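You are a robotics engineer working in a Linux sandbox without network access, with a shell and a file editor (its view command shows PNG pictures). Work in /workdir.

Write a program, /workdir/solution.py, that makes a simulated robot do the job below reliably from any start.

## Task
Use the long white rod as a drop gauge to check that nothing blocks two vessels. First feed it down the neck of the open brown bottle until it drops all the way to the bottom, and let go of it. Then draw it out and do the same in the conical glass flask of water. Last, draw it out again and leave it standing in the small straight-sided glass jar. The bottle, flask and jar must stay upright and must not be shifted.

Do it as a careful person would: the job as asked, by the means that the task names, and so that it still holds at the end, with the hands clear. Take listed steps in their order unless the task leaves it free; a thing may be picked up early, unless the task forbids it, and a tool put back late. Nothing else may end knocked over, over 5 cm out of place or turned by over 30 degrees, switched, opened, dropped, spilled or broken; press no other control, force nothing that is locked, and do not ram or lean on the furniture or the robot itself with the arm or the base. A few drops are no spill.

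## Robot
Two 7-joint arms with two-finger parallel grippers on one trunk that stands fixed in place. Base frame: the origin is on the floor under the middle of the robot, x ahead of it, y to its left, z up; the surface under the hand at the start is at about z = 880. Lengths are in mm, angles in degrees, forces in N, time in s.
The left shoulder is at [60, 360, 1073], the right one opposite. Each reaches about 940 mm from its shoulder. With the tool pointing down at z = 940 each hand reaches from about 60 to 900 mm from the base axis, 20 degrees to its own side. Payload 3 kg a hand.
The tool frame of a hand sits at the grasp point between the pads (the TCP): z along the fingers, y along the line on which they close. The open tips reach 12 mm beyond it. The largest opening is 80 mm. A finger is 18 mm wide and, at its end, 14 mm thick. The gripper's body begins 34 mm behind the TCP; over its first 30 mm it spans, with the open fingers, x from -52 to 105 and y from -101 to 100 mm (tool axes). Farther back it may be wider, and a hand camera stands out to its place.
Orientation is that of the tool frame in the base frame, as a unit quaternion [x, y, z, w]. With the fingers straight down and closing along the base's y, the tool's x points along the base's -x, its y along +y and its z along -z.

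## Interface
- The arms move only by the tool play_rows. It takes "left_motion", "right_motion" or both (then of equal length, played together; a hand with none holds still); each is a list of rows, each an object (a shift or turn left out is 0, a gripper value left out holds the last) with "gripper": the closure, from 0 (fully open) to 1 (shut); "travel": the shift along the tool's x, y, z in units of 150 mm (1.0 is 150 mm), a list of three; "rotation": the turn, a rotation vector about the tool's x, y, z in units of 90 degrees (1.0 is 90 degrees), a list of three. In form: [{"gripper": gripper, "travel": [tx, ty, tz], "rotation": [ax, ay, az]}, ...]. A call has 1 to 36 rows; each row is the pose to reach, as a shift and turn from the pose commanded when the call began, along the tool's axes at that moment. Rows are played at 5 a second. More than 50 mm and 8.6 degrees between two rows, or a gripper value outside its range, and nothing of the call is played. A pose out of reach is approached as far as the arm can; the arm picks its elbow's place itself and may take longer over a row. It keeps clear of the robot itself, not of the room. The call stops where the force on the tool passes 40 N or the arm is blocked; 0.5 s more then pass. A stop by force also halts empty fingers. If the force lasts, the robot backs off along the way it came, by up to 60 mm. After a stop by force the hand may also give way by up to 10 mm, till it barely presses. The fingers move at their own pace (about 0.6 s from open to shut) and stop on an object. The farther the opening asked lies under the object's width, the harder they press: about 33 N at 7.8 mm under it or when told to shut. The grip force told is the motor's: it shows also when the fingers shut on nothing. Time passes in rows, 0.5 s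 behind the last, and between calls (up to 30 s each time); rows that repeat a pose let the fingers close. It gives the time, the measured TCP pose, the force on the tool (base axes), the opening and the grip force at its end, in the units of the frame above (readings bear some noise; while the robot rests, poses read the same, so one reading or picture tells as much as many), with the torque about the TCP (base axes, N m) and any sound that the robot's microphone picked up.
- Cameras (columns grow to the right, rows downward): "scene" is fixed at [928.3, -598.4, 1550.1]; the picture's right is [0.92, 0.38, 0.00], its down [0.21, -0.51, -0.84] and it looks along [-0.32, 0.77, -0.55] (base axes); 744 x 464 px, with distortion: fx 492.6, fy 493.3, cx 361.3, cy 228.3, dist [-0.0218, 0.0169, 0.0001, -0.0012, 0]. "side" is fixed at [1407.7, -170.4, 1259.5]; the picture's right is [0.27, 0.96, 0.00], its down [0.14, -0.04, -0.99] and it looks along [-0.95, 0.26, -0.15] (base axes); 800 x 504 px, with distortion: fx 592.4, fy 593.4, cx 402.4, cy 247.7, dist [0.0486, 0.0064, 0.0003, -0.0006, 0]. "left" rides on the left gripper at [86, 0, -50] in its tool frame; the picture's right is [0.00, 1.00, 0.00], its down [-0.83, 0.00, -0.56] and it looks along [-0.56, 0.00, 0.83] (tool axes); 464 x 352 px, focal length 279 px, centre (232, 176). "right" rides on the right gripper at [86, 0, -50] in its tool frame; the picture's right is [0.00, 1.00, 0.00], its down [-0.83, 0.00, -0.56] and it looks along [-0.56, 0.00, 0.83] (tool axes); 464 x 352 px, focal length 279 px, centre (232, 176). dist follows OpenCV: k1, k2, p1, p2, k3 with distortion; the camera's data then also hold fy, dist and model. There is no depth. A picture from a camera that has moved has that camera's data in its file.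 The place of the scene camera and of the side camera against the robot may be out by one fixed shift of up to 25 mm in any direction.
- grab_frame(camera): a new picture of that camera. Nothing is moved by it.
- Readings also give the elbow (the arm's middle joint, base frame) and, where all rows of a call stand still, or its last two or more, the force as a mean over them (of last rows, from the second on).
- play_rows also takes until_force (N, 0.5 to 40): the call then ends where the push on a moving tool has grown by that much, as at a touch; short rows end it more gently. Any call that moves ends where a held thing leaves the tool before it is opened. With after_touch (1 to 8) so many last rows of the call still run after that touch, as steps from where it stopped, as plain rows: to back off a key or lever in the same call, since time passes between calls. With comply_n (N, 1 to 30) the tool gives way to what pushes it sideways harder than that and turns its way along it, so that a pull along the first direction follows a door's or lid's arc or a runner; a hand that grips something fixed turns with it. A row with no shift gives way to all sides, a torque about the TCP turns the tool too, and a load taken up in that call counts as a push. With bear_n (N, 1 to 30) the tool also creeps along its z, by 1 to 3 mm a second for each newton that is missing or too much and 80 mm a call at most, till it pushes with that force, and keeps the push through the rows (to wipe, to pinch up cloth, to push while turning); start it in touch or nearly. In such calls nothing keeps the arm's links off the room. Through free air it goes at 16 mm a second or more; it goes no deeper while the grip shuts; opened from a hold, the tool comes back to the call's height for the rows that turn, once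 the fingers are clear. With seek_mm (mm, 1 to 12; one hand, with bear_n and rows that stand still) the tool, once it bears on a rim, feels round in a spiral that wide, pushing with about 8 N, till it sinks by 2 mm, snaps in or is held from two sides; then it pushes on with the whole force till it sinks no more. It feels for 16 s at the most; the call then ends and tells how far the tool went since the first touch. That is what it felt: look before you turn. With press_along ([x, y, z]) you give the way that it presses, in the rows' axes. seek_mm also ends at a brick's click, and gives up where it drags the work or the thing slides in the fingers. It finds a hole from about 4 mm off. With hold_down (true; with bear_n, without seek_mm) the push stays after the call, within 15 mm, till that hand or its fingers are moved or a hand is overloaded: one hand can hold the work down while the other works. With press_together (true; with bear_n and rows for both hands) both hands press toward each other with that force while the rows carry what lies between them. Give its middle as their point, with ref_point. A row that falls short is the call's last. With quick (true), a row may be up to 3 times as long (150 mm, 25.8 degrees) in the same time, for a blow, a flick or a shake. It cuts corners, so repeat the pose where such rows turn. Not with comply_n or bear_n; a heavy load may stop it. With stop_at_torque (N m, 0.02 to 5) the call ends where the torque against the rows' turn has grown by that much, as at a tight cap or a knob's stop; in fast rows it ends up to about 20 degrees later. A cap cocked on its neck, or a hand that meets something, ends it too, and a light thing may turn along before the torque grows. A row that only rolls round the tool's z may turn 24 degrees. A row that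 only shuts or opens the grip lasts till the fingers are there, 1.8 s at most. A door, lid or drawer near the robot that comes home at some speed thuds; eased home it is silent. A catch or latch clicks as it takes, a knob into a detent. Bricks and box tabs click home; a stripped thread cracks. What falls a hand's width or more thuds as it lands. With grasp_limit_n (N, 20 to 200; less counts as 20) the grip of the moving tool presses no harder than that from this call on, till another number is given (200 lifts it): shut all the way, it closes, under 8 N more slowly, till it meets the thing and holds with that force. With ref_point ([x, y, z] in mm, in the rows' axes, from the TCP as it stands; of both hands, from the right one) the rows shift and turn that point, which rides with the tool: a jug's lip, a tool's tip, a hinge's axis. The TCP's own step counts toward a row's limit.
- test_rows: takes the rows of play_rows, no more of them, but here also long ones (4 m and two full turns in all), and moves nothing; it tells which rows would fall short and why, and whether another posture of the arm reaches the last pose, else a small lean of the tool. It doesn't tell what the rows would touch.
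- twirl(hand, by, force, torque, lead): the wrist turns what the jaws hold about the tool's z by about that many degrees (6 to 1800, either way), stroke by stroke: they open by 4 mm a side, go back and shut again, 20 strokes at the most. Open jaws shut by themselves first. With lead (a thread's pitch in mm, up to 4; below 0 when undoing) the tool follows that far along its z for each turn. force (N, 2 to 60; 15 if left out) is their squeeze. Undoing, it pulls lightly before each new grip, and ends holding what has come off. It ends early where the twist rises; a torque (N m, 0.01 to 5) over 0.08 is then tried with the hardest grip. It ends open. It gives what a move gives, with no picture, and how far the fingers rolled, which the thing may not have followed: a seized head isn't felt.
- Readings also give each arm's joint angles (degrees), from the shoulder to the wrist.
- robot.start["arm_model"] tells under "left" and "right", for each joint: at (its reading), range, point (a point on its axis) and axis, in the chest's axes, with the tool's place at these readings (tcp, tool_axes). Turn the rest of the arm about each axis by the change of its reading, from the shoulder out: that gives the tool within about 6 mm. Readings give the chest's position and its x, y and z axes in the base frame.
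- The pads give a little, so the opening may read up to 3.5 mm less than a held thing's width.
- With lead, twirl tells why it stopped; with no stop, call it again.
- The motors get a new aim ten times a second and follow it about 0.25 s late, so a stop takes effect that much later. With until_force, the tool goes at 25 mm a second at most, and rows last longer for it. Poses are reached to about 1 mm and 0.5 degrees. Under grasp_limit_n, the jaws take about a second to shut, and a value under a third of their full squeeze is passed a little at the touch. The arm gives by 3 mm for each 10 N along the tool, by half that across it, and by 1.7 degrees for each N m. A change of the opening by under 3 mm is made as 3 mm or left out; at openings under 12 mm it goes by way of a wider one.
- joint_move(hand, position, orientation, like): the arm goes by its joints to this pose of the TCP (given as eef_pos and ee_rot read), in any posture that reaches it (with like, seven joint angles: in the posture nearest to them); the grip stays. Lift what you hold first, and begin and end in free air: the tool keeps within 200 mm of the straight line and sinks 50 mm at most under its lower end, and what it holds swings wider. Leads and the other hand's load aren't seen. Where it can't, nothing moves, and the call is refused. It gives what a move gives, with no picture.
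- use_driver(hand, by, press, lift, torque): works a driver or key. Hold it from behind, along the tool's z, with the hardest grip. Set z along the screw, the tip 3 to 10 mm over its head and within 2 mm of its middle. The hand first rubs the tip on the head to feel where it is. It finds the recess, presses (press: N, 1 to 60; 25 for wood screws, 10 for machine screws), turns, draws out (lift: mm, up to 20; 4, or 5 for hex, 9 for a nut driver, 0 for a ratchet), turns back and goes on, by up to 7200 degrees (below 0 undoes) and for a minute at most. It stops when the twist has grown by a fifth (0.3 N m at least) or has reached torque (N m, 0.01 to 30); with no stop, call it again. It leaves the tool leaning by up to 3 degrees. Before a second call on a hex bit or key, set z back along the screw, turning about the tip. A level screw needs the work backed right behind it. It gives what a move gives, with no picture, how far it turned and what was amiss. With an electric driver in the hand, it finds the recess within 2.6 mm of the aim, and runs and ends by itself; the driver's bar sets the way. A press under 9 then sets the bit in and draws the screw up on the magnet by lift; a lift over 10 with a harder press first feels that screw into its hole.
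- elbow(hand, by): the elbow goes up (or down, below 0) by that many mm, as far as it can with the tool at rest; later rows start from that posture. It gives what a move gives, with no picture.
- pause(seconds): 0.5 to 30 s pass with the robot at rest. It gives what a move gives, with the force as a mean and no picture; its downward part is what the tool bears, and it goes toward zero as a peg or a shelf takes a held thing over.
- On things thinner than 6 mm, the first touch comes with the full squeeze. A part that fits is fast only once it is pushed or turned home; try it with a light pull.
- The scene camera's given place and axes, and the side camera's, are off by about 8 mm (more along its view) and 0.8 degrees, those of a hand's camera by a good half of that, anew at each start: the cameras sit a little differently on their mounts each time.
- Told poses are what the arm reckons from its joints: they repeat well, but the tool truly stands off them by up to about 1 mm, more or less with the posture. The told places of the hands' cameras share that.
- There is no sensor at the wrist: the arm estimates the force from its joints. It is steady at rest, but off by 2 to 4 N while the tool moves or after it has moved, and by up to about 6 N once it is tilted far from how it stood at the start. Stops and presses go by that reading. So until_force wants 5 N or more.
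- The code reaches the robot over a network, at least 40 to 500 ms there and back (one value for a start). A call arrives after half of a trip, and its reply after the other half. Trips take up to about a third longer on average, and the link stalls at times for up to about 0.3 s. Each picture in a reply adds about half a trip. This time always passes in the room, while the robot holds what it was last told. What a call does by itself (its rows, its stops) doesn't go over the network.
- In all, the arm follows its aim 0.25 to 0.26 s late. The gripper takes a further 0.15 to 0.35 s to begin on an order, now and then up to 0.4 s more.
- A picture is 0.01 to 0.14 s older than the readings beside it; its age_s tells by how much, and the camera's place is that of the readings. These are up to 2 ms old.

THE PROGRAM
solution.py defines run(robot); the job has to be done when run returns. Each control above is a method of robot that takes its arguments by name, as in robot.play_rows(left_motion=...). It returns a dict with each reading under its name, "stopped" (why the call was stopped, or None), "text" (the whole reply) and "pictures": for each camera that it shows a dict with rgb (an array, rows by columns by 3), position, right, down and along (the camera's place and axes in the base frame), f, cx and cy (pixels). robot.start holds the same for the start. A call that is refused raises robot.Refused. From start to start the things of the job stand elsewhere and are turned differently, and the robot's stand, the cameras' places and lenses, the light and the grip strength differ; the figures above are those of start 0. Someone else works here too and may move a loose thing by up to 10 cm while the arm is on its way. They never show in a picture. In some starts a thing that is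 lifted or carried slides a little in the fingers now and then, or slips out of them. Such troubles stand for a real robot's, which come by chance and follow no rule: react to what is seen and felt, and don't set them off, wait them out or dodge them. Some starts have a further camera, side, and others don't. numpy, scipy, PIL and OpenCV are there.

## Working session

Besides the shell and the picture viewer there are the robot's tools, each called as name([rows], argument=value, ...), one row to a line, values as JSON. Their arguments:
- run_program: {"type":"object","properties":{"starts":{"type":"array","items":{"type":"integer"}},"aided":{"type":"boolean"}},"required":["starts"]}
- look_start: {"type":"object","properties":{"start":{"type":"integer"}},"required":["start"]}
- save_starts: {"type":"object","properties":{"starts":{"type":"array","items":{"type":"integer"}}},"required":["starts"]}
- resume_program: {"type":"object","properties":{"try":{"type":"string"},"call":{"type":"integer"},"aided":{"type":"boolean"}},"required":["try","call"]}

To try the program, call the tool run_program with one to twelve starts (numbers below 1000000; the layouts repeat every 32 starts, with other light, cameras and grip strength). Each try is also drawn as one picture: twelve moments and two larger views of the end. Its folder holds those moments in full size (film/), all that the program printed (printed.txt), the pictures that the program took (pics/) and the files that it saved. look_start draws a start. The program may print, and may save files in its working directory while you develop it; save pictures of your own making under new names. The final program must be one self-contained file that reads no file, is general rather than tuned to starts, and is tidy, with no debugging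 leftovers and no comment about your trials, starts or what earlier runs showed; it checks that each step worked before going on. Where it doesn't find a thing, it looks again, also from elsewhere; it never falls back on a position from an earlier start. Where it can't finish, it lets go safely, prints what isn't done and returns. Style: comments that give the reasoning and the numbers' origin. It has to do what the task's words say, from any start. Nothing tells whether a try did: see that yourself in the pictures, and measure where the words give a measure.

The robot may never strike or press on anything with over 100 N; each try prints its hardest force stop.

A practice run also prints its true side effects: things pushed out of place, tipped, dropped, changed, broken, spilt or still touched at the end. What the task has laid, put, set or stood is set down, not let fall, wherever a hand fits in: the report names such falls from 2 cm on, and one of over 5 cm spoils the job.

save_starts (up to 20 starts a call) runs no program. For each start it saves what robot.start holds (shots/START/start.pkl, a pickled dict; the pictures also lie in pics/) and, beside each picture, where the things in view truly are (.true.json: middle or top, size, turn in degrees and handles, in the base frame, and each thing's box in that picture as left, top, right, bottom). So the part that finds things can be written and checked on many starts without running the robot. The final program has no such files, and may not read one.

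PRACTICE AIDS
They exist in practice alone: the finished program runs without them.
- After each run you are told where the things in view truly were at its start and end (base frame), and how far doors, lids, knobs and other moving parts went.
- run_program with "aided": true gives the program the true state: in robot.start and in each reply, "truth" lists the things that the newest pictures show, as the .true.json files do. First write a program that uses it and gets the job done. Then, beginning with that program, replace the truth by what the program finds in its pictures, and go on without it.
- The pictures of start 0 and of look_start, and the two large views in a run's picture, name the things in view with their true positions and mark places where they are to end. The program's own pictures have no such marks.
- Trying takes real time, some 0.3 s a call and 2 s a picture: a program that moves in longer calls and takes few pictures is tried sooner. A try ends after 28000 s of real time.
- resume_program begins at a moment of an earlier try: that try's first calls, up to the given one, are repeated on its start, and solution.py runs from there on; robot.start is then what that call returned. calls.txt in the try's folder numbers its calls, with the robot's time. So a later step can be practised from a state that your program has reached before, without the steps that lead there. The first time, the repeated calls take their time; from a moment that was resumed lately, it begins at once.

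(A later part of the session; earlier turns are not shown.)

```bash
cd /workdir; ls; ls dev runs; wc -l dev/*.py; cat dev/p1_base.py
```

```text
dev
dump.py
mont.py
pics
runs
shots
solution.py
start0
z.py
z2.py
dev:
__pycache__
cal.py
cal2.py
core0.py
dev_tail.py
fake.py
gl.py
gl2.py
lib.py
p1_base.py
p2_sight.py
p3_motion.py
p4_stub.py
p5_job.py
prof.py
rec.py
rod.py
rod2.py
tr.sh

runs:
003_start0
004_start0
004_start18
004_start25
004_start7
005_start26
005_start4
006_start0
006_start25
006_start7
007_start0
007_start1
007_start12
007_start15
007_start18
007_start2
007_start24
007_start3
007_start5
007_start6
007_start8
007_start9
   87 dev/cal.py
   57 dev/cal2.py
   41 dev/core0.py
   14 dev/dev_tail.py
   52 dev/fake.py
   32 dev/gl.py
   31 dev/gl2.py
   34 dev/lib.py
  254 dev/p1_base.py
   77 dev/p2_sight.py
  213 dev/p3_motion.py
  109 dev/p4_stub.py
  255 dev/p5_job.py
   72 dev/prof.py
   49 dev/rec.py
   68 dev/rod.py
   62 dev/rod2.py
 1507 total
"""Gauge a bottle and a flask with a rod, then leave the rod standing in a jar.

The vessels are light and the arms feel nothing under some 5 N, so the rod has to pass the
necks untouched: all aiming is done by sight, and force only tells of the bottom.

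 1. Both hand cameras survey the bench and are calibrated on the way.
 2. One hand pinches the rod off the bench and passes it to the other, which takes it by its
    end and at a slant. A hand pointing straight down cannot reach far at that height; a
    slanted one can, and its body still stays above the other vessels.
 3. Over each vessel the free hand's camera checks where the rod's tip and the mouth really
    are. The rod is fed down until it is felt to stand, let go, and looked at.

Lengths are in mm and angles in degrees, in the base frame unless a comment says otherwise.
"""
import itertools

import cv2
import numpy as np
from scipy.optimize import least_squares
from scipy.spatial.transform import Rotation

X, Y, Z = np.eye(3)

# The rod's size, as listed for the thing.
ROD_LENGTH = 200.0
ROD_RADIUS = 4.0
# Standing in the flask the rod sticks out by 58 mm. A grip 28 mm under its top leaves the
# finger tips 15 mm over the rim, and as much rod behind the pads in case it slides.
GRIP_BELOW_TOP = 28.0
# Angles between rod and fingers to choose from: small ones keep the wrist high, large ones
# reach far.
SLANTS = (30.0, 40.0, 50.0)
# Gap between the rod's tip and a rim, before it goes in and after it is out.
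HOVER = 25.0
# From the robot's description: the widest opening, and how far the tips pass the TCP.
WIDE_OPEN = 80.0
FINGER_TIP = 12.0
# Opening round the rod: 14 mm of room a side.
AJAR = 36.0
# The arm's force estimate wanders by up to 6 N, so a touch has to be more than that.
TOUCH = 7.0


class Trouble(Exception):
    """A step did not work out; the job looks at the rod again and goes on from there."""


class Vessel:
    """An upright vessel of revolution. Heights count from the bench."""

    def __init__(self, name, profile, bore, neck, floor):
        self.name = name
        self.profile = np.array(profile, float)  # (height, outer radius), bottom to top
        self.height = self.profile[-1, 0]
        self.bore = bore    # inner radius of the mouth
        self.neck = neck    # height of the middle of the narrow part
        self.floor = floor  # height of the inner bottom
        self.foot = None    # middle of the underside, once it is found

    def at(self, height):
        return self.foot + np.multiply.outer(height, Z)


def make_vessels():
    """Overall sizes are the things' listed ones; the rest is measured on their outlines."""
    return (Vessel("bottle", [(0, 32), (4, 35), (88, 35), (116, 18.6), (136, 18.6)], 15.5, 126, 5),
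            Vessel("flask", [(0, 39), (4, 42), (102, 16.5), (145, 16.5)], 15.0, 124, 4),
            Vessel("jar", [(0, 33), (110, 33)], 30.0, 110, 8))


# ------------------------------------------------------------------------------ geometry

def norm(v):
    return np.linalg.norm(v, axis=-1)


def unit(v):
    return v / np.maximum(norm(v), 1e-9)[..., None]


def dot(a, b):
    return (a * b).sum(-1)


def turned(rot, v):
    return (rot @ v[..., None])[..., 0]


def heading(azimuth, elevation=0.0):
    a, e = np.broadcast_arrays(np.radians(azimuth), np.radians(elevation))
    return np.stack([np.cos(a) * np.cos(e), np.sin(a) * np.cos(e), np.sin(e)], -1)


def azimuth_of(v):
    return np.degrees(np.arctan2(v[..., 1], v[..., 0]))


def frame(z, y):
    """Axes, as columns, with z along `z` and y as near to `y` as it can be."""
    x = unit(np.cross(y, z))
    z = np.broadcast_to(unit(z), x.shape)
    return np.stack([x, np.cross(z, x), z], -1)


def grid(*values):
    """All combinations of the given values, one flat array for each."""
    return [a.ravel() for a in np.meshgrid(*values, indexing="ij")]


def along(rod, distance):
    """Points of a rod, given as its (top, tip) ends, at distances from its top."""
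    top, tip = rod[..., :1, :], rod[..., 1:, :]
    return top + (tip - top) * (np.asarray(distance, float) / ROD_LENGTH)[:, None]


def slanted_grip(slant):
    """The rod's ends in the tool frame when it is held by its top, tip to the camera's side."""
    axis = np.array([np.sin(np.radians(slant)), 0.0, np.cos(np.radians(slant))])
    return np.outer([-GRIP_BELOW_TOP, ROD_LENGTH - GRIP_BELOW_TOP], axis)


def hold_pose(held, tip, axis, jaw):
    """Tool pose that puts a held rod's tip at `tip` and the rod along `axis`, with the jaws
    closing along `jaw`."""
    rot = frame(axis, jaw) @ frame(held[1] - held[0], Y).T
    return tip - rot @ held[1], rot


# ---------------------------------------------------------------------------- the arms

class Arm:
    """Kinematics and bulk of one arm, with its latest readings. Works on batches of postures."""

    def __init__(self, name, start):
        self.name = name
        model = start["arm_model"][name]
        chest, axes = np.array(start["chest position"]), np.array(start["chest axes"]).T
        self.zero = np.array(model["at"])
        self.low, self.high = np.array(model["range"]).T
        self.points = np.array(model["point"]) @ axes.T + chest
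        self.axes = unit(np.array(model["axis"]) @ axes.T)
        self.cross = np.cross(np.eye(3), self.axes[:, None])
        self.tcp = axes @ model["tcp"] + chest
        self.tool_axes = Rotation.from_matrix(axes @ np.array(model["tool_axes"]).T).as_matrix()
        self.shoulder = self.points[0]
        self.outward = np.sign(self.shoulder[1])
        self._build_balls()
        self.read(start)
        self.camera_error = np.zeros(6)  # shift and turn of the camera from its told place, in its axes

    def read(self, reply):
        self.q = np.array(reply[self.name + "_joint angles"])
        self.pos = np.array(reply[self.name + "_eef_pos"])
        self.rot = Rotation.from_quat(reply[self.name + "_ee_rot"]).as_matrix()
        self.opening = reply[self.name + "_opening"]

    def _build_balls(self):
        """Cover the arm with balls: the hand after the robot's description, the links after
        their look in the cameras, taken as wide on both sides as on the wider one."""
        shoulder, _, upper, elbow, wrist = self.points[:5]
        fore = self.axes[4] * np.sign(self.axes[4] @ (wrist - elbow))
        balls = [(1, shoulder + f * (upper - shoulder), 70) for f in (0.35, 0.7, 1.0)]
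        balls += [(2, elbow + s * self.axes[3], 65) for s in (-55, 55)]
        balls += [(4, wrist - d * fore, 62) for d in (380, 300, 225)]
        balls += [(4, wrist - d * fore + s * self.axes[5], r)
                  for d, r in ((150, 50), (75, 52), (0, 62)) for s in (-58, 58)]
        self.links_end = len(balls)
        hand = [(0, 0, z, 50) for z in (-250, -207, -165, -125)]
        hand += [(10, y, -120, 34) for y in (-68, 68)]
        hand += [(0, y, z, 27) for y in range(-78, 79, 26) for z in (-58, -85)]
        hand += [(-36, 0, -58, 27), (55, 0, -82, 18), (92, 0, -60, 26)]
        balls += [(6, self.tcp + self.tool_axes @ b[:3], b[3]) for b in hand]
        self.ball_link, self.ball_at, self.ball_radius = (np.array(c) for c in zip(*balls))

    def links(self, q):
        """Turn and shift of every link from the model's posture."""
        angle = np.radians(q - self.zero)[..., None, None]
        step = np.eye(3) + np.sin(angle) * self.cross + (1 - np.cos(angle)) * (self.cross @ self.cross)
        rots, shifts = [step[:, 0]], [self.points[0] - step[:, 0] @ self.points[0]]
        for i in range(1, 7):
            shifts.append(shifts[-1] + turned(rots[-1], self.points[i] - step[:, i] @ self.points[i]))
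            rots.append(rots[-1] @ step[:, i])
        return np.stack(rots, 1), np.stack(shifts, 1)

    def tool(self, q):
        rots, shifts = self.links(q)
        return rots[:, 6] @ self.tcp + shifts[:, 6], rots[:, 6] @ self.tool_axes

    def balls(self, q, opening, held=None):
        """Centres and radii for arm and hand, then four for the fingers, then the held rod's."""
        rots, shifts = self.links(q)
        body = turned(rots[:, self.ball_link], self.ball_at) + shifts[:, self.ball_link]
        extra = [(0, s * (opening / 2 + y), z, r) for s in (-1, 1) for y, z, r in ((7, 1, 11), (13, -20, 13))]
        if held is not None:
            extra += [(*p, 7) for p in along(held, np.linspace(3, ROD_LENGTH - 3, 14))]
        extra = np.array(extra)
        extra_at = self.tcp + extra[:, :3] @ self.tool_axes.T
        rest = turned(rots[:, 6:], extra_at) + shifts[:, 6:]
        return np.concatenate([body, rest], 1), np.concatenate([self.ball_radius, extra[:, 3]])

    def solve(self, pos, rot, q, rounds):
        """Damped least squares from the postures q. A radian weighs as much as 300 mm."""
        q = np.array(q, float)
        miss = np.full(len(q), np.inf)
        live = np.arange(len(q))
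        for _ in range(rounds):
            rots, shifts = self.links(q[live])
            tcp = rots[:, 6] @ self.tcp + shifts[:, 6]
            twist = rot[live] @ (rots[:, 6] @ self.tool_axes).transpose(0, 2, 1)
            error = np.hstack([pos[live] - tcp, 300 * Rotation.from_matrix(twist).as_rotvec()])
            miss[live] = norm(error)
            axes, points = turned(rots, self.axes), turned(rots, self.points) + shifts
            jac_t = np.concatenate([np.cross(axes, tcp[:, None] - points), 300 * axes], 2)
            gram = jac_t.transpose(0, 2, 1) @ jac_t + (20 + miss[live])[:, None, None] * np.eye(6)
            step = np.degrees(jac_t @ np.linalg.solve(gram, error[..., None]))[..., 0]
            step /= np.maximum(1, np.abs(step).max(1, keepdims=True) / 20)
            q[live] = np.clip(q[live] + step, self.low + 4, self.high - 4)
            live = live[miss[live] > 0.1]
            if not len(live):
                break
        return q, miss < 0.5

    def follow(self, pos, rot, first=None):
        """Postures along each of N paths of K tool poses, and what each path costs (inf if it
        is out of reach). Without `first` the start posture is free: the best of several."""
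        count = len(pos)
        if first is None:
            # Elbow up, arm turned toward the wrist's place, wrist in each of its usual ways.
            wrists = ((0, 60, 0), (-70, 50, 60), (70, 50, -60), (0, 60, -150))
            first = np.tile([(0, -10, 0, 100, *w) for w in wrists], (count, 1)).astype(float)
            pos, rot = np.repeat(pos, len(wrists), 0), np.repeat(rot, len(wrists), 0)
            wrist = pos[:, 0] - 207 * rot[:, 0, :, 2]
            first[:, 0] = azimuth_of(wrist - self.shoulder) * self.axes[0, 2]
        q, cost = np.zeros(pos.shape[:2] + (7,)), np.zeros(len(pos))
        live, last = np.arange(len(pos)), np.broadcast_to(first, (len(pos), 7))
        for k in range(pos.shape[1]):
            last, reached = self.solve(pos[live, k], rot[live, k], last, 25 if k else 40)
            q[live, k] = last
            cost[live] = np.maximum(cost[live], np.where(reached, self.strain(last), np.inf))
            keep = np.isfinite(cost[live])
            live, last = live[keep], last[keep]
            if not len(live):
                break
        best = cost.reshape(count, -1).argmin(1) + np.arange(count) * (len(pos) // count)
        return q[best], cost[best]

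    def strain(self, q):
        """0 for an easy posture, above 1 near a joint's end. The arm is at full stretch with
        the elbow at 27 degrees, and folds the camera onto the forearm past 140 at the wrist."""
        spare = np.minimum(q - self.low, self.high - q)
        cost = (np.maximum(0, 1 - spare / 20) ** 2).sum(1) * 4
        cost += 3 * np.maximum(0, (62 - q[:, 3]) / 25) ** 2
        cost += (q[:, 2] / 90) ** 2 + 0.5 * (q[:, 4] / 120) ** 2 + 0.3 * (q[:, 6] / 150) ** 2
        return np.where((q[:, 3] < 35) | (q[:, 5] > 140), np.inf, cost)
```

```bash
cd /workdir; cat dev/p2_sight.py dev/p3_motion.py
```

```text
# -------------------------------------------------------------------------------- sight

class Shot:
    """One picture of a hand camera, and the geometry that goes with it."""

    def __init__(self, arm, picture, other):
        self.arm = arm
        self.told_eye = np.array(picture["position"])
        self.told_axes = np.stack([picture[k] for k in ("right", "down", "along")], 1)
        # Array indices count from a pixel's middle, the camera's data from its corner.
        self.focal, self.centre = picture["f"], np.array([picture["cx"], picture["cy"]]) - 0.5
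        self.grey = picture["rgb"].mean(2).astype(np.float32)
        self.fields = {}
        # Depth beyond which the other arm or the hand's own fingers hide the view.
        self.view_depth = np.full(self.grey.shape, 1e4, np.float32)
        (centres,), radii = other.balls(other.q[None], other.opening)
        pixels, depths = self.project(centres)
        for i in np.argsort(-depths):
            if depths[i] > radii[i] + 10:
                size = self.focal * radii[i] * norm(centres[i] - self.eye) / depths[i] ** 2
                cv2.circle(self.view_depth, pixels[i].astype(int).tolist(), int(size), float(depths[i]), -1)
        for side in (-1, 1):
            corners = np.array([(x, side * (arm.opening / 2 + y), z) for x in (-12, 12)
                                for y, z in ((-4, 16), (16, 16), (-4, -14), (10, -36), (42, -36))])
            pixels = self.project(arm.pos + corners @ arm.rot.T)[0].astype(np.int32)
            cv2.fillConvexPoly(self.view_depth, cv2.convexHull(pixels), 0)

    @property
    def eye(self):
        return self.told_eye + self.told_axes @ self.arm.camera_error[:3]

    def project(self, points):
        """Pixels and depths of points."""
        axes = self.told_axes @ Rotation.from_rotvec(self.arm.camera_error[3:], degrees=True).as_matrix()
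        local = (points - self.eye) @ axes
        return self.centre + self.focal * local[..., :2] / np.maximum(local[..., 2:], 1), local[..., 2]

    @staticmethod
    def sample(image, pixels):
        """Values of an image at pixels of any batch shape; 0 outside it."""
        flat = pixels.reshape(-1, 2).astype(np.float32)
        # OpenCV wants its maps no longer than 32767 a side.
        rows = np.resize(flat, (-(-len(flat) // 1024), 1024, 2))
        values = cv2.remap(image, rows, None, cv2.INTER_LINEAR)
        return values.reshape(-1, *image.shape[2:])[:len(flat)].reshape(pixels.shape[:-1] + image.shape[2:])

    def sees(self, pixels, depths):
        return (depths > 20) & (depths < self.sample(self.view_depth, pixels))

    def shows(self, points):
        return self.sees(*self.project(points))

    def edge_field(self, blur):
        """Direction of the local edge as cosine and sine of its doubled angle, so that light
        and dark lines and steps all count alike. Its length goes from 0 in the picture's own
        grain to 1, which lets faint glass weigh as much as bold clutter."""
        if blur not in self.fields:
            smooth = cv2.GaussianBlur(self.grey, (0, 0), 0.7)
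            gx, gy = (cv2.Scharr(smooth, cv2.CV_32F, *d, scale=1 / 32) for d in ((1, 0), (0, 1)))
            energy = gx ** 2 + gy ** 2
            grain = NOISE_K * np.median(energy[self.grey < 250]) + NOISE_0
            field = np.dstack([gy ** 2 - gx ** 2, -2 * gx * gy]) / (energy + grain)[..., None]
            self.fields[blur] = cv2.GaussianBlur(field, (0, 0), blur)
        return self.fields[blur]

    def edges(self, points, tangents, blur):
        """How well the picture has an edge at each point and along its tangent, from -1 to 1,
        and whether the point is in view."""
        pixels, depths = self.project(points)
        x, y = np.moveaxis(unit(self.project(points + tangents)[0] - pixels), -1, 0)
        field = self.sample(self.edge_field(blur), pixels)
        seen = self.sees(pixels, depths)
        return seen * (field[..., 0] * (x * x - y * y) + field[..., 1] * 2 * x * y), seen

NOISE_K, NOISE_0 = 4, 0.05


# ------------------------------------------------------------------ moving without touching

class Cell:
    """The two arms, what is known to stand round them, and moves that keep clear of it."""

    def __init__(self, robot):
        self.robot = robot
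        self.arms = [Arm(name, robot.start) for name in ("left", "right")]
        self.bench = 880.0  # from the robot's description; refined by sight and by touch
        self.vessels = make_vessels()
        self.holder = None  # the arm that has the rod
        self.held = None    # then the rod's (top, tip) in that arm's tool frame
        self.resting = None  # else its (top, tip) in the base frame, if known
        self.random = np.random.default_rng(0)

    def other(self, arm):
        return self.arms[arm is self.arms[0]]

    def call(self, control, **arguments):
        reply = getattr(self.robot, control)(**arguments)
        for arm in self.arms:
            if arm.name + "_eef_pos" in reply:
                arm.read(reply)
        return reply

    def carried(self):
        """The held rod's ends in the base frame."""
        return self.holder.pos + self.held @ self.holder.rot.T

    def all_known(self):
        return all(v.foot is not None for v in self.vessels) and (self.holder or self.resting is not None)

    def body(self, arm, q=None, with_rod=True):
        held = self.held if with_rod and arm is self.holder else None
        return arm.balls(arm.q[None] if q is None else q, arm.opening, held)

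    def room_gap(self, arm, centres, radii):
        """Least gap, for each posture, to the bench, the vessels and the robot's own stand."""
        over_bench = centres[..., 2] - radii - self.bench
        # The links stay 100 mm up, over such clutter as boxes; the fingers may reach the bench.
        over_bench[:, :arm.links_end] -= 100
        if self.all_known():
            over_bench[:, len(arm.ball_radius):] = np.inf
        else:
            # What is not found yet is no taller than the standing rod.
            over_bench[:, arm.links_end:] -= ROD_LENGTH
        gap = over_bench.min(1)
        for vessel in self.vessels:
            if vessel.foot is None:
                continue
            # A stack of discs, each as wide as the vessel is at the disc's lower face.
            levels = np.linspace(4, vessel.height, 8)
            widths = np.interp(levels[:-1], *vessel.profile.T) + 2
            offset = centres - vessel.foot
            aside = np.maximum(0, norm(offset[..., :2])[..., None] - widths)
            above = np.maximum(0, offset[..., 2:] - levels[1:])
            gap = np.minimum(gap, (np.hypot(aside, above).min(2) - radii).min(1))
        # The mast between the shoulders, with its head.
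        return np.minimum(gap, (norm(centres[..., :2]) - radii).min(1) - 70)

    def gap(self, arm, q, opening=None, rod=True, partner=True):
        """Least gap of each posture to all that is known. `rod` and `partner` tell whether the
        rod and the other arm, as they are now, count."""
        held = self.held if rod and arm is self.holder else None
        centres, radii = arm.balls(q, arm.opening if opening is None else opening, held)
        gap = self.room_gap(arm, centres, radii)
        if partner:
            gap = np.minimum(gap, ball_gap(centres, radii, *self.body(self.other(arm), None, rod)) - 10)
        if rod and self.resting is not None:
            points = along(self.resting, np.linspace(3, ROD_LENGTH - 3, 14))
            gap = np.minimum(gap, ball_gap(centres, radii, points[None], np.full(14, 7)))
        return gap

    def rate(self, arm, pos, rot, first=None, least=5.0, **what):
        """Postures and costs of N paths of tool poses; a path with gaps under `least` is out."""
        q, cost = arm.follow(pos, rot, first)
        live = np.flatnonzero(np.isfinite(cost))
        if len(live):
            gap = self.gap(arm, q[live].reshape(-1, 7), **what).reshape(len(live), -1).min(1)
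            cost[live] += np.where(gap < least, np.inf, 3 * np.maximum(0, 1 - (gap - least) / 25) ** 2)
        return q, cost

    # ---- far moves, by the joints

    def leg_gap(self, arm, start, end):
        """How far straight joint moves stay inside their margin: 25 mm, less next to their
        ends, which may well be close to something."""
        share = np.linspace(0, 1, 2 + int(min(40, np.abs(end - start).max() / 3)))
        q = start[:, None] + share[:, None] * (end - start)[:, None]
        gap = self.gap(arm, q.reshape(-1, 7)).reshape(q.shape[:2])
        tcp = arm.tool(q.reshape(-1, 7))[0].reshape(q.shape[:2] + (3,))
        margin = np.minimum(25, np.minimum(gap[:, :1] + 0.15 * norm(tcp - tcp[:, :1]),
                                           gap[:, -1:] + 0.15 * norm(tcp - tcp[:, -1:])) - 3)
        return (gap - margin).min(1)

    def route(self, arm, goal):
        """Postures to pass on the way to `goal`: none if the straight way is clear, else one
        or two of many drawn near it, higher up or closer in. None if there is no way."""
        if self.leg_gap(arm, arm.q[None], goal[None])[0] >= 0:
            return [goal]
        share = self.random.choice([0.0, 0.5, 1.0], 60)[:, None]
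        near = arm.q + share * (goal - arm.q)
        pos, rot = arm.tool(near)
        pos = pos + self.random.uniform((-90, -90, 10), (90, 90, 200), pos.shape)
        pos -= self.random.uniform(0, 0.3, (len(pos), 1)) * (pos - arm.shoulder) * (1, 1, 0)
        via, reached = arm.solve(pos, rot, near, 20)
        via = np.vstack([via[reached], self.rest_postures(arm)])
        via = via[self.gap(arm, via) > 25]
        if not len(via):
            return None
        start, end = np.broadcast_to(arm.q, via.shape), np.broadcast_to(goal, via.shape)
        out, back = via[self.leg_gap(arm, start, via) >= 0], via[self.leg_gap(arm, via, end) >= 0]
        pairs = sorted(itertools.product(out, back), key=lambda p: norm(np.diff([arm.q, *p, goal], axis=0)).sum()
                       + 30 * (p[0] != p[1]).any())
        for a, b in pairs[:40]:
            if (a == b).all():
                return [a, goal]
            if self.leg_gap(arm, a[None], b[None])[0] >= 0:
                return [a, b, goal]
        return None

    def travel(self, arm, goal):
        """Bring the arm to a posture. False if there is no clear way or the robot declines."""
        route = self.route(arm, goal)
        if route is None:
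            return False
        for end in route:
            for q in self.short_legs(arm, arm.q, end):
                pos, rot = arm.tool(q[None])
                try:
                    reply = self.call("joint_move", hand=arm.name, position=pos[0].tolist(), like=q.tolist(),
                                      orientation=Rotation.from_matrix(rot[0]).as_quat().tolist())
                except self.robot.Refused:
                    return False
                self.check(arm, reply)
        return True

    def short_legs(self, arm, start, end):
        """Halve a joint move until it keeps well within what joint_move allows (200 mm off the
        straight line, 50 mm under its lower end), so that it goes the way that was checked."""
        share = np.linspace(0, 1, 9)[:, None]
        tcp = arm.tool(start + share * (end - start))[0]
        off_line = norm(tcp - tcp[0] - share * (tcp[-1] - tcp[0])).max()
        if off_line < 120 and tcp[:, 2].min() > min(tcp[0, 2], tcp[-1, 2]) - 30:
            return [end]
        middle = (start + end) / 2
        return self.short_legs(arm, start, middle) + self.short_legs(arm, middle, end)

    def travel_best(self, arm, q, cost):
        """Go to the start of the cheapest path that can be reached, and tell which it is."""
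        for index in np.argsort(cost)[:6]:
            if np.isfinite(cost[index]) and self.travel(arm, q[index, 0]):
                return index
        raise Trouble(f"the {arm.name} arm finds no clear way")

    def rest_postures(self, arm):
        """Drawn in and up with the hand pointing forward and down, turned more or less outward."""
        turn = arm.outward * arm.axes[0, 2] * np.array([20.0, 45.0, -5.0])
        return np.array([(t, -45, 0, 125, 0, 80, 0) for t in turn])

    def park(self, arm):
        for q in self.rest_postures(arm):
            if np.abs(arm.q - q).max() < 5 or (self.gap(arm, q[None])[0] > 25 and self.travel(arm, q)):
                return
        raise Trouble(f"the {arm.name} arm cannot get out of the way")

    # ---- near moves, in straight lines

    def check(self, arm, reply):
        """Raise if a move was cut short or has lost the rod."""
        if arm is self.holder and arm.opening < ROD_RADIUS:
            self.holder = None
            raise Trouble("the rod slipped out of the fingers")
        if reply["stopped"]:
            raise Trouble(f"the {arm.name} arm was stopped: {reply['stopped']}")

    def glide(self, arm, pos, rot, speed, touch=False):
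        """Move the tool through poses at `speed` mm/s. With `touch` the move ends at a contact,
        and tells whether there was one."""
        pos = np.vstack([arm.pos, np.reshape(pos, (-1, 3))])
        rot = Rotation.from_matrix(np.vstack([arm.rot[None], np.reshape(rot, (-1, 3, 3))]))
        poses = []
        for k in range(1, len(pos)):
            turn = (rot[k - 1].inv() * rot[k]).as_rotvec()
            # Five rows a second; a turn counts by the way that the rod's far end goes.
            steps = int(np.ceil(max(norm(pos[k] - pos[k - 1]), ROD_LENGTH * norm(turn), 0.01) * 5 / speed))
            poses += [(pos[k - 1] + s * (pos[k] - pos[k - 1]), rot[k - 1] * Rotation.from_rotvec(s * turn))
                      for s in np.arange(1, steps + 1) / steps]
        for first in range(0, len(poses), 36):
            back = Rotation.from_matrix(arm.rot).inv()
            rows = [{"travel": (back.apply(p - arm.pos) / 150).tolist(),
                     "rotation": ((back * r).as_rotvec(degrees=True) / 90).tolist()}
                    for p, r in poses[first:first + 36]]
            reply = self.call("play_rows", **{arm.name + "_motion": rows}, **({"until_force": TOUCH} if touch else {}))
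            if touch and reply["stopped"] and not (arm is self.holder and arm.opening < ROD_RADIUS):
                return True
            self.check(arm, reply)
        return False

    def shift(self, arm, offset, speed, touch=False):
        return self.glide(arm, arm.pos + offset, arm.rot, speed, touch)

    def jaws(self, arm, opening):
        """Open or shut; the repeated rows give the fingers their second to get there."""
        self.call("play_rows", **{arm.name + "_motion": [{"gripper": 1 - opening / WIDE_OPEN}] * 5})


def ball_gap(centres, radii, others, other_radii):
    """Least gap between two sets of balls, for each posture."""
    square = dot(centres, centres)[:, :, None] + dot(others, others)[:, None] - 2 * centres @ others.transpose(0, 2, 1)
    return (np.sqrt(np.maximum(square, 0)) - radii[:, None] - other_radii).min((1, 2))
```

```bash
cd /workdir; cat dev/p4_stub.py dev/dev_tail.py dev/rec.py
```

```text
class Lookout(Cell):
    def __init__(self, robot):
        super().__init__(robot)
        self.mount = {}
        for arm in self.arms:
            pic = robot.start["pictures"][arm.name]
            self.mount[arm] = ((pic["position"] - arm.pos) @ arm.rot,
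                               arm.rot.T @ np.stack([pic["right"], pic["down"], pic["along"]], 1))

    def truth(self, name):
        return self.robot.truth[name]

    def grab(self, arm, tag):
        self.robot.tag = tag
        self.call("grab_frame", camera=arm.name)

    def look(self, arms, points, distance, wish, tag):
        target = (points.min(0) + points.max(0)) / 2
        azimuth, elevation, far, roll = grid(np.arange(0, 360, 15.0), (15.0, 30, 45, 60, 75),
                                             (1.0, 1.25, 1.6, 2.1, 2.8), (0.0, -50, 50))
        sight = heading(azimuth, -elevation)
        eye = target - (distance * far)[:, None] * sight
        right = heading(azimuth + 90)
        down = np.cross(sight, right)
        axes = frame(sight, down * np.cos(np.radians(roll))[:, None] + right * np.sin(np.radians(roll))[:, None])
        base = wish(azimuth, elevation) + 2.5 * (far - 1) + np.abs(roll) / 150
        plans = []
        for arm in arms:
            rot = axes @ self.mount[arm][1].T
            pos = eye - rot @ self.mount[arm][0]
            centres, radii = self.body(self.other(arm), with_rod=False)
            centres, radii = centres[0, :-4], radii[:-4]
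            ray = points[None] - eye[:, None]
            share = np.clip(np.einsum("npk,nbk->npb", ray, centres[None] - eye[:, None]) / dot(ray, ray)[..., None], 0, 1)
            miss = norm(eye[:, None, None] + share[..., None] * ray[:, :, None] - centres) - radii
            cost = base + 8 * (miss.min(2) < 0).mean(1)
            cost[norm(pos - 207 * rot[:, :, 2] - arm.shoulder) > 800] = np.inf
            few = np.argsort(cost)[:250]
            q, strain = self.rate(arm, pos[few, None], rot[few, None], least=25)
            plans.append((cost[few] + strain + norm(q[:, 0] - arm.q) / 200, q, arm))
        cost, q, arm = min(plans, key=lambda plan: plan[0].min())
        self.travel_best(arm, q, cost)
        self.grab(arm, tag)
        return arm

    def true_rod(self):
        t = self.truth("white stirring rod")
        a, b = np.radians(t["yaw"] - 90), np.radians(t["tilt"])
        d = np.array([np.cos(a) * np.sin(b), np.sin(a) * np.sin(b), np.cos(b)])
        return np.array(t["centre"]) + np.outer((100, -100), d)

    def survey(self):
        left, right = self.arms
        for arm, azimuth in ((right, -48), (left, 48), (right, -20), (left, 20), (right, 8), (left, -8)):
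            spot = 650 * heading(azimuth) + self.bench * Z
            self.look([arm], spot + np.array([[150, 150, 0], [-150, 150, 0], [150, -150, 0], [-150, -150, 0], [0, 0, 0.]]), 560,
                      lambda az, el: ((el - 55) / 15) ** 2, "survey")
        foot = np.array(self.truth("lab bottle")["centre"][:2] + [880.0])
        for arm in self.arms:
            self.park(self.other(arm))
            own = azimuth_of(foot - arm.shoulder)
            for side, high in ((-50, 45), (50, 45), (0, 75)):
                self.look([arm], foot + np.outer((0, 136), Z), 300,
                          lambda az, el: ((el - high) / 20) ** 2 + 6 * (1 - heading(az - own - side)[:, 0]), "calib")
        self.find_all()
        for v in self.vessels[1:]:
            self.look(self.arms, v.at(np.array([0, v.height])), 300, lambda az, el: ((el - 40) / 20) ** 2, v.name)

    def find_all(self):
        for v, n in zip(self.vessels, ("lab bottle", "conical flask", "rod jar")):
            v.foot = np.array(self.truth(n)["centre"][:2] + [880.0])
        self.resting = self.true_rod()
        self.on_bench = np.array([v.foot for v in self.vessels] + [self.resting.mean(0)])

    def refresh(self):
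        for v, n in zip(self.vessels, ("lab bottle", "conical flask", "rod jar")):
            v.foot = np.array(self.truth(n)["centre"][:2] + [880.0])

    def confirm_lying(self, arm):
        self.grab(arm, "confirm_lying")
        r = self.true_rod()
        self.resting = r if norm(r[0] - self.resting[0]) < norm(r[1] - self.resting[0]) else r[::-1]

    def confirm_standing(self, arm, vessel):
        self.grab(arm, "confirm_standing")

    def confirm_held(self, arm):
        self.grab(arm, "confirm_held")

    def check_held(self, vessel=None):
        points = along(self.carried(), (60, 130, 200))
        if vessel:
            points = np.vstack([points, vessel.at(np.array([0, vessel.height]))])
        jaw = self.holder.rot[:, 1]
        self.look([self.other(self.holder)], points, 380 if vessel else 260,
                  lambda az, el: 5 * (1 - (heading(az, -el) @ jaw) ** 2) + (((el - 25) / 30) ** 2 if vessel else 0), "check_held")
        self.grab(self.holder, "own")
        self.refresh()

    def look_standing(self, vessel):
        points = np.vstack([along(self.resting, (0, 60)), vessel.at(np.array([20.0]))])
        a = self.look(self.arms, points, 240, lambda az, el: ((el - 30) / 20) ** 2, "standing")
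        first = azimuth_of(vessel.foot - a.pos)
        self.look(self.arms, points, 240, lambda az, el: ((el - 30) / 20) ** 2 + 5 * heading(az - first)[:, 0] ** 2, "standing")
        c = np.array(self.truth("white stirring rod")["centre"])
        tip = self.resting[1].copy(); tip[2] = vessel.foot[2] + vessel.floor
        self.resting = np.array([tip + unit(c - tip) * 200, tip])


def run(robot):
    import sys, traceback
    sys.path.insert(0, '/workdir/dev')
    from rec import Rec
    rec = Rec(robot)
    job = Job(rec)
    rec.job = job
    try:
        job.work()
    except Exception:
        print(traceback.format_exc()[-700:])
    rec.save()
import pickle,numpy as np,traceback,time
class Rec:
    """Records all calls of a try."""
    def __init__(s,robot):
        s.r=robot; s.start=robot.start; s.Refused=robot.Refused; s.log=[]; s.tag=''; s.truth={}; s.job=None
        s.note(robot.start); s.f=open('trace.txt','w'); s.clock=0
    def note(s,rep):
        s.moved=''
        for t in rep.get('truth',[]) or []:
            o=s.truth.get(t['name'])
            if o is not None:
                d=np.array(t['centre'])-o['centre']
                rod='stirring' in t['name']
                if np.linalg.norm(d)>2.5 and not(rod and (s.job is None or s.job.holder is not None or o['centre'][2]>900)):
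                    s.moved+=f" MOVED {t['name']} {o['centre']}->{t['centre']}"; print(len(s.log)+1,s.moved)
            s.truth[t['name']]=t
    def __getattr__(s,name):
        def call(**kw):
            import sys
            fr=sys._getframe(1); names=[]
            while fr:
                names.append(fr.f_code.co_name); fr=fr.f_back
            where='<'.join(n for n in names[1:6] if n not in('call','run','work','<module>'))
            try: rep=getattr(s.r,name)(**kw)
            except s.r.Refused as e:
                s.f.write(f'{len(s.log)+1} {name} {where} REFUSED {e}\n'); s.f.flush(); s.log.append(dict(name=name,kw=kw,rep=None,where=where)); raise
            s.note(rep); j=s.job
            s.clock=rep.get('clock',s.clock)
            e=dict(name=name,kw=kw,rep=rep,tag=s.tag,where=where,truth=dict(s.truth))
            if j is not None:
                e['state']=dict(holder=j.holder and j.holder.name,held=None if j.held is None else j.held.copy(),resting=None if j.resting is None else j.resting.copy(),feet=[None if v.foot is None else v.foot.copy() for v in j.vessels],arms={a.name:(a.pos.copy(),a.rot.copy(),a.q.copy(),a.opening) for a in j.arms})
            s.log.append(e)
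            h=kw.get('hand') or kw.get('camera') or ('left' if 'left_motion' in kw else 'right')
            line=f"{len(s.log)} {s.clock} {name} {h} {where} {rep.get('stopped') or ''}"
            if h+'_eef_pos' in rep: line+=f" p={rep[h+'_eef_pos']} F={rep[h+'_force']} o={rep[h+'_opening']} g={rep[h+'_gripper_force']} q={[round(a) for a in rep[h+'_joint angles']]}"
            for k in rep:
                if 'sound' in k or 'hear' in k: line+=f' {k}={rep[k]}'
            t=[t for t in rep.get('truth',[]) if 'stirring' in t['name']]
            if t:
                t=t[0]; line+=f" ROD {t['centre']} {t['yaw']} {t['tilt']}"
                if j is not None and j.holder is not None and j.holder.name+'_eef_pos' in rep:
                    from scipy.spatial.transform import Rotation as R
                    n=j.holder.name; inhand=(np.array(t['centre'])-rep[n+'_eef_pos'])@R.from_quat(rep[n+'_ee_rot']).as_matrix()
                    line+=f" inhand_err={(inhand-j.held.mean(0)).round(1)}"
            s.f.write(line+s.moved+'\n'); s.f.flush()
            return rep
        return call
    def save(s):
        pickle.dump(dict(start=s.start,log=s.log),open('log.pkl','wb'))
```

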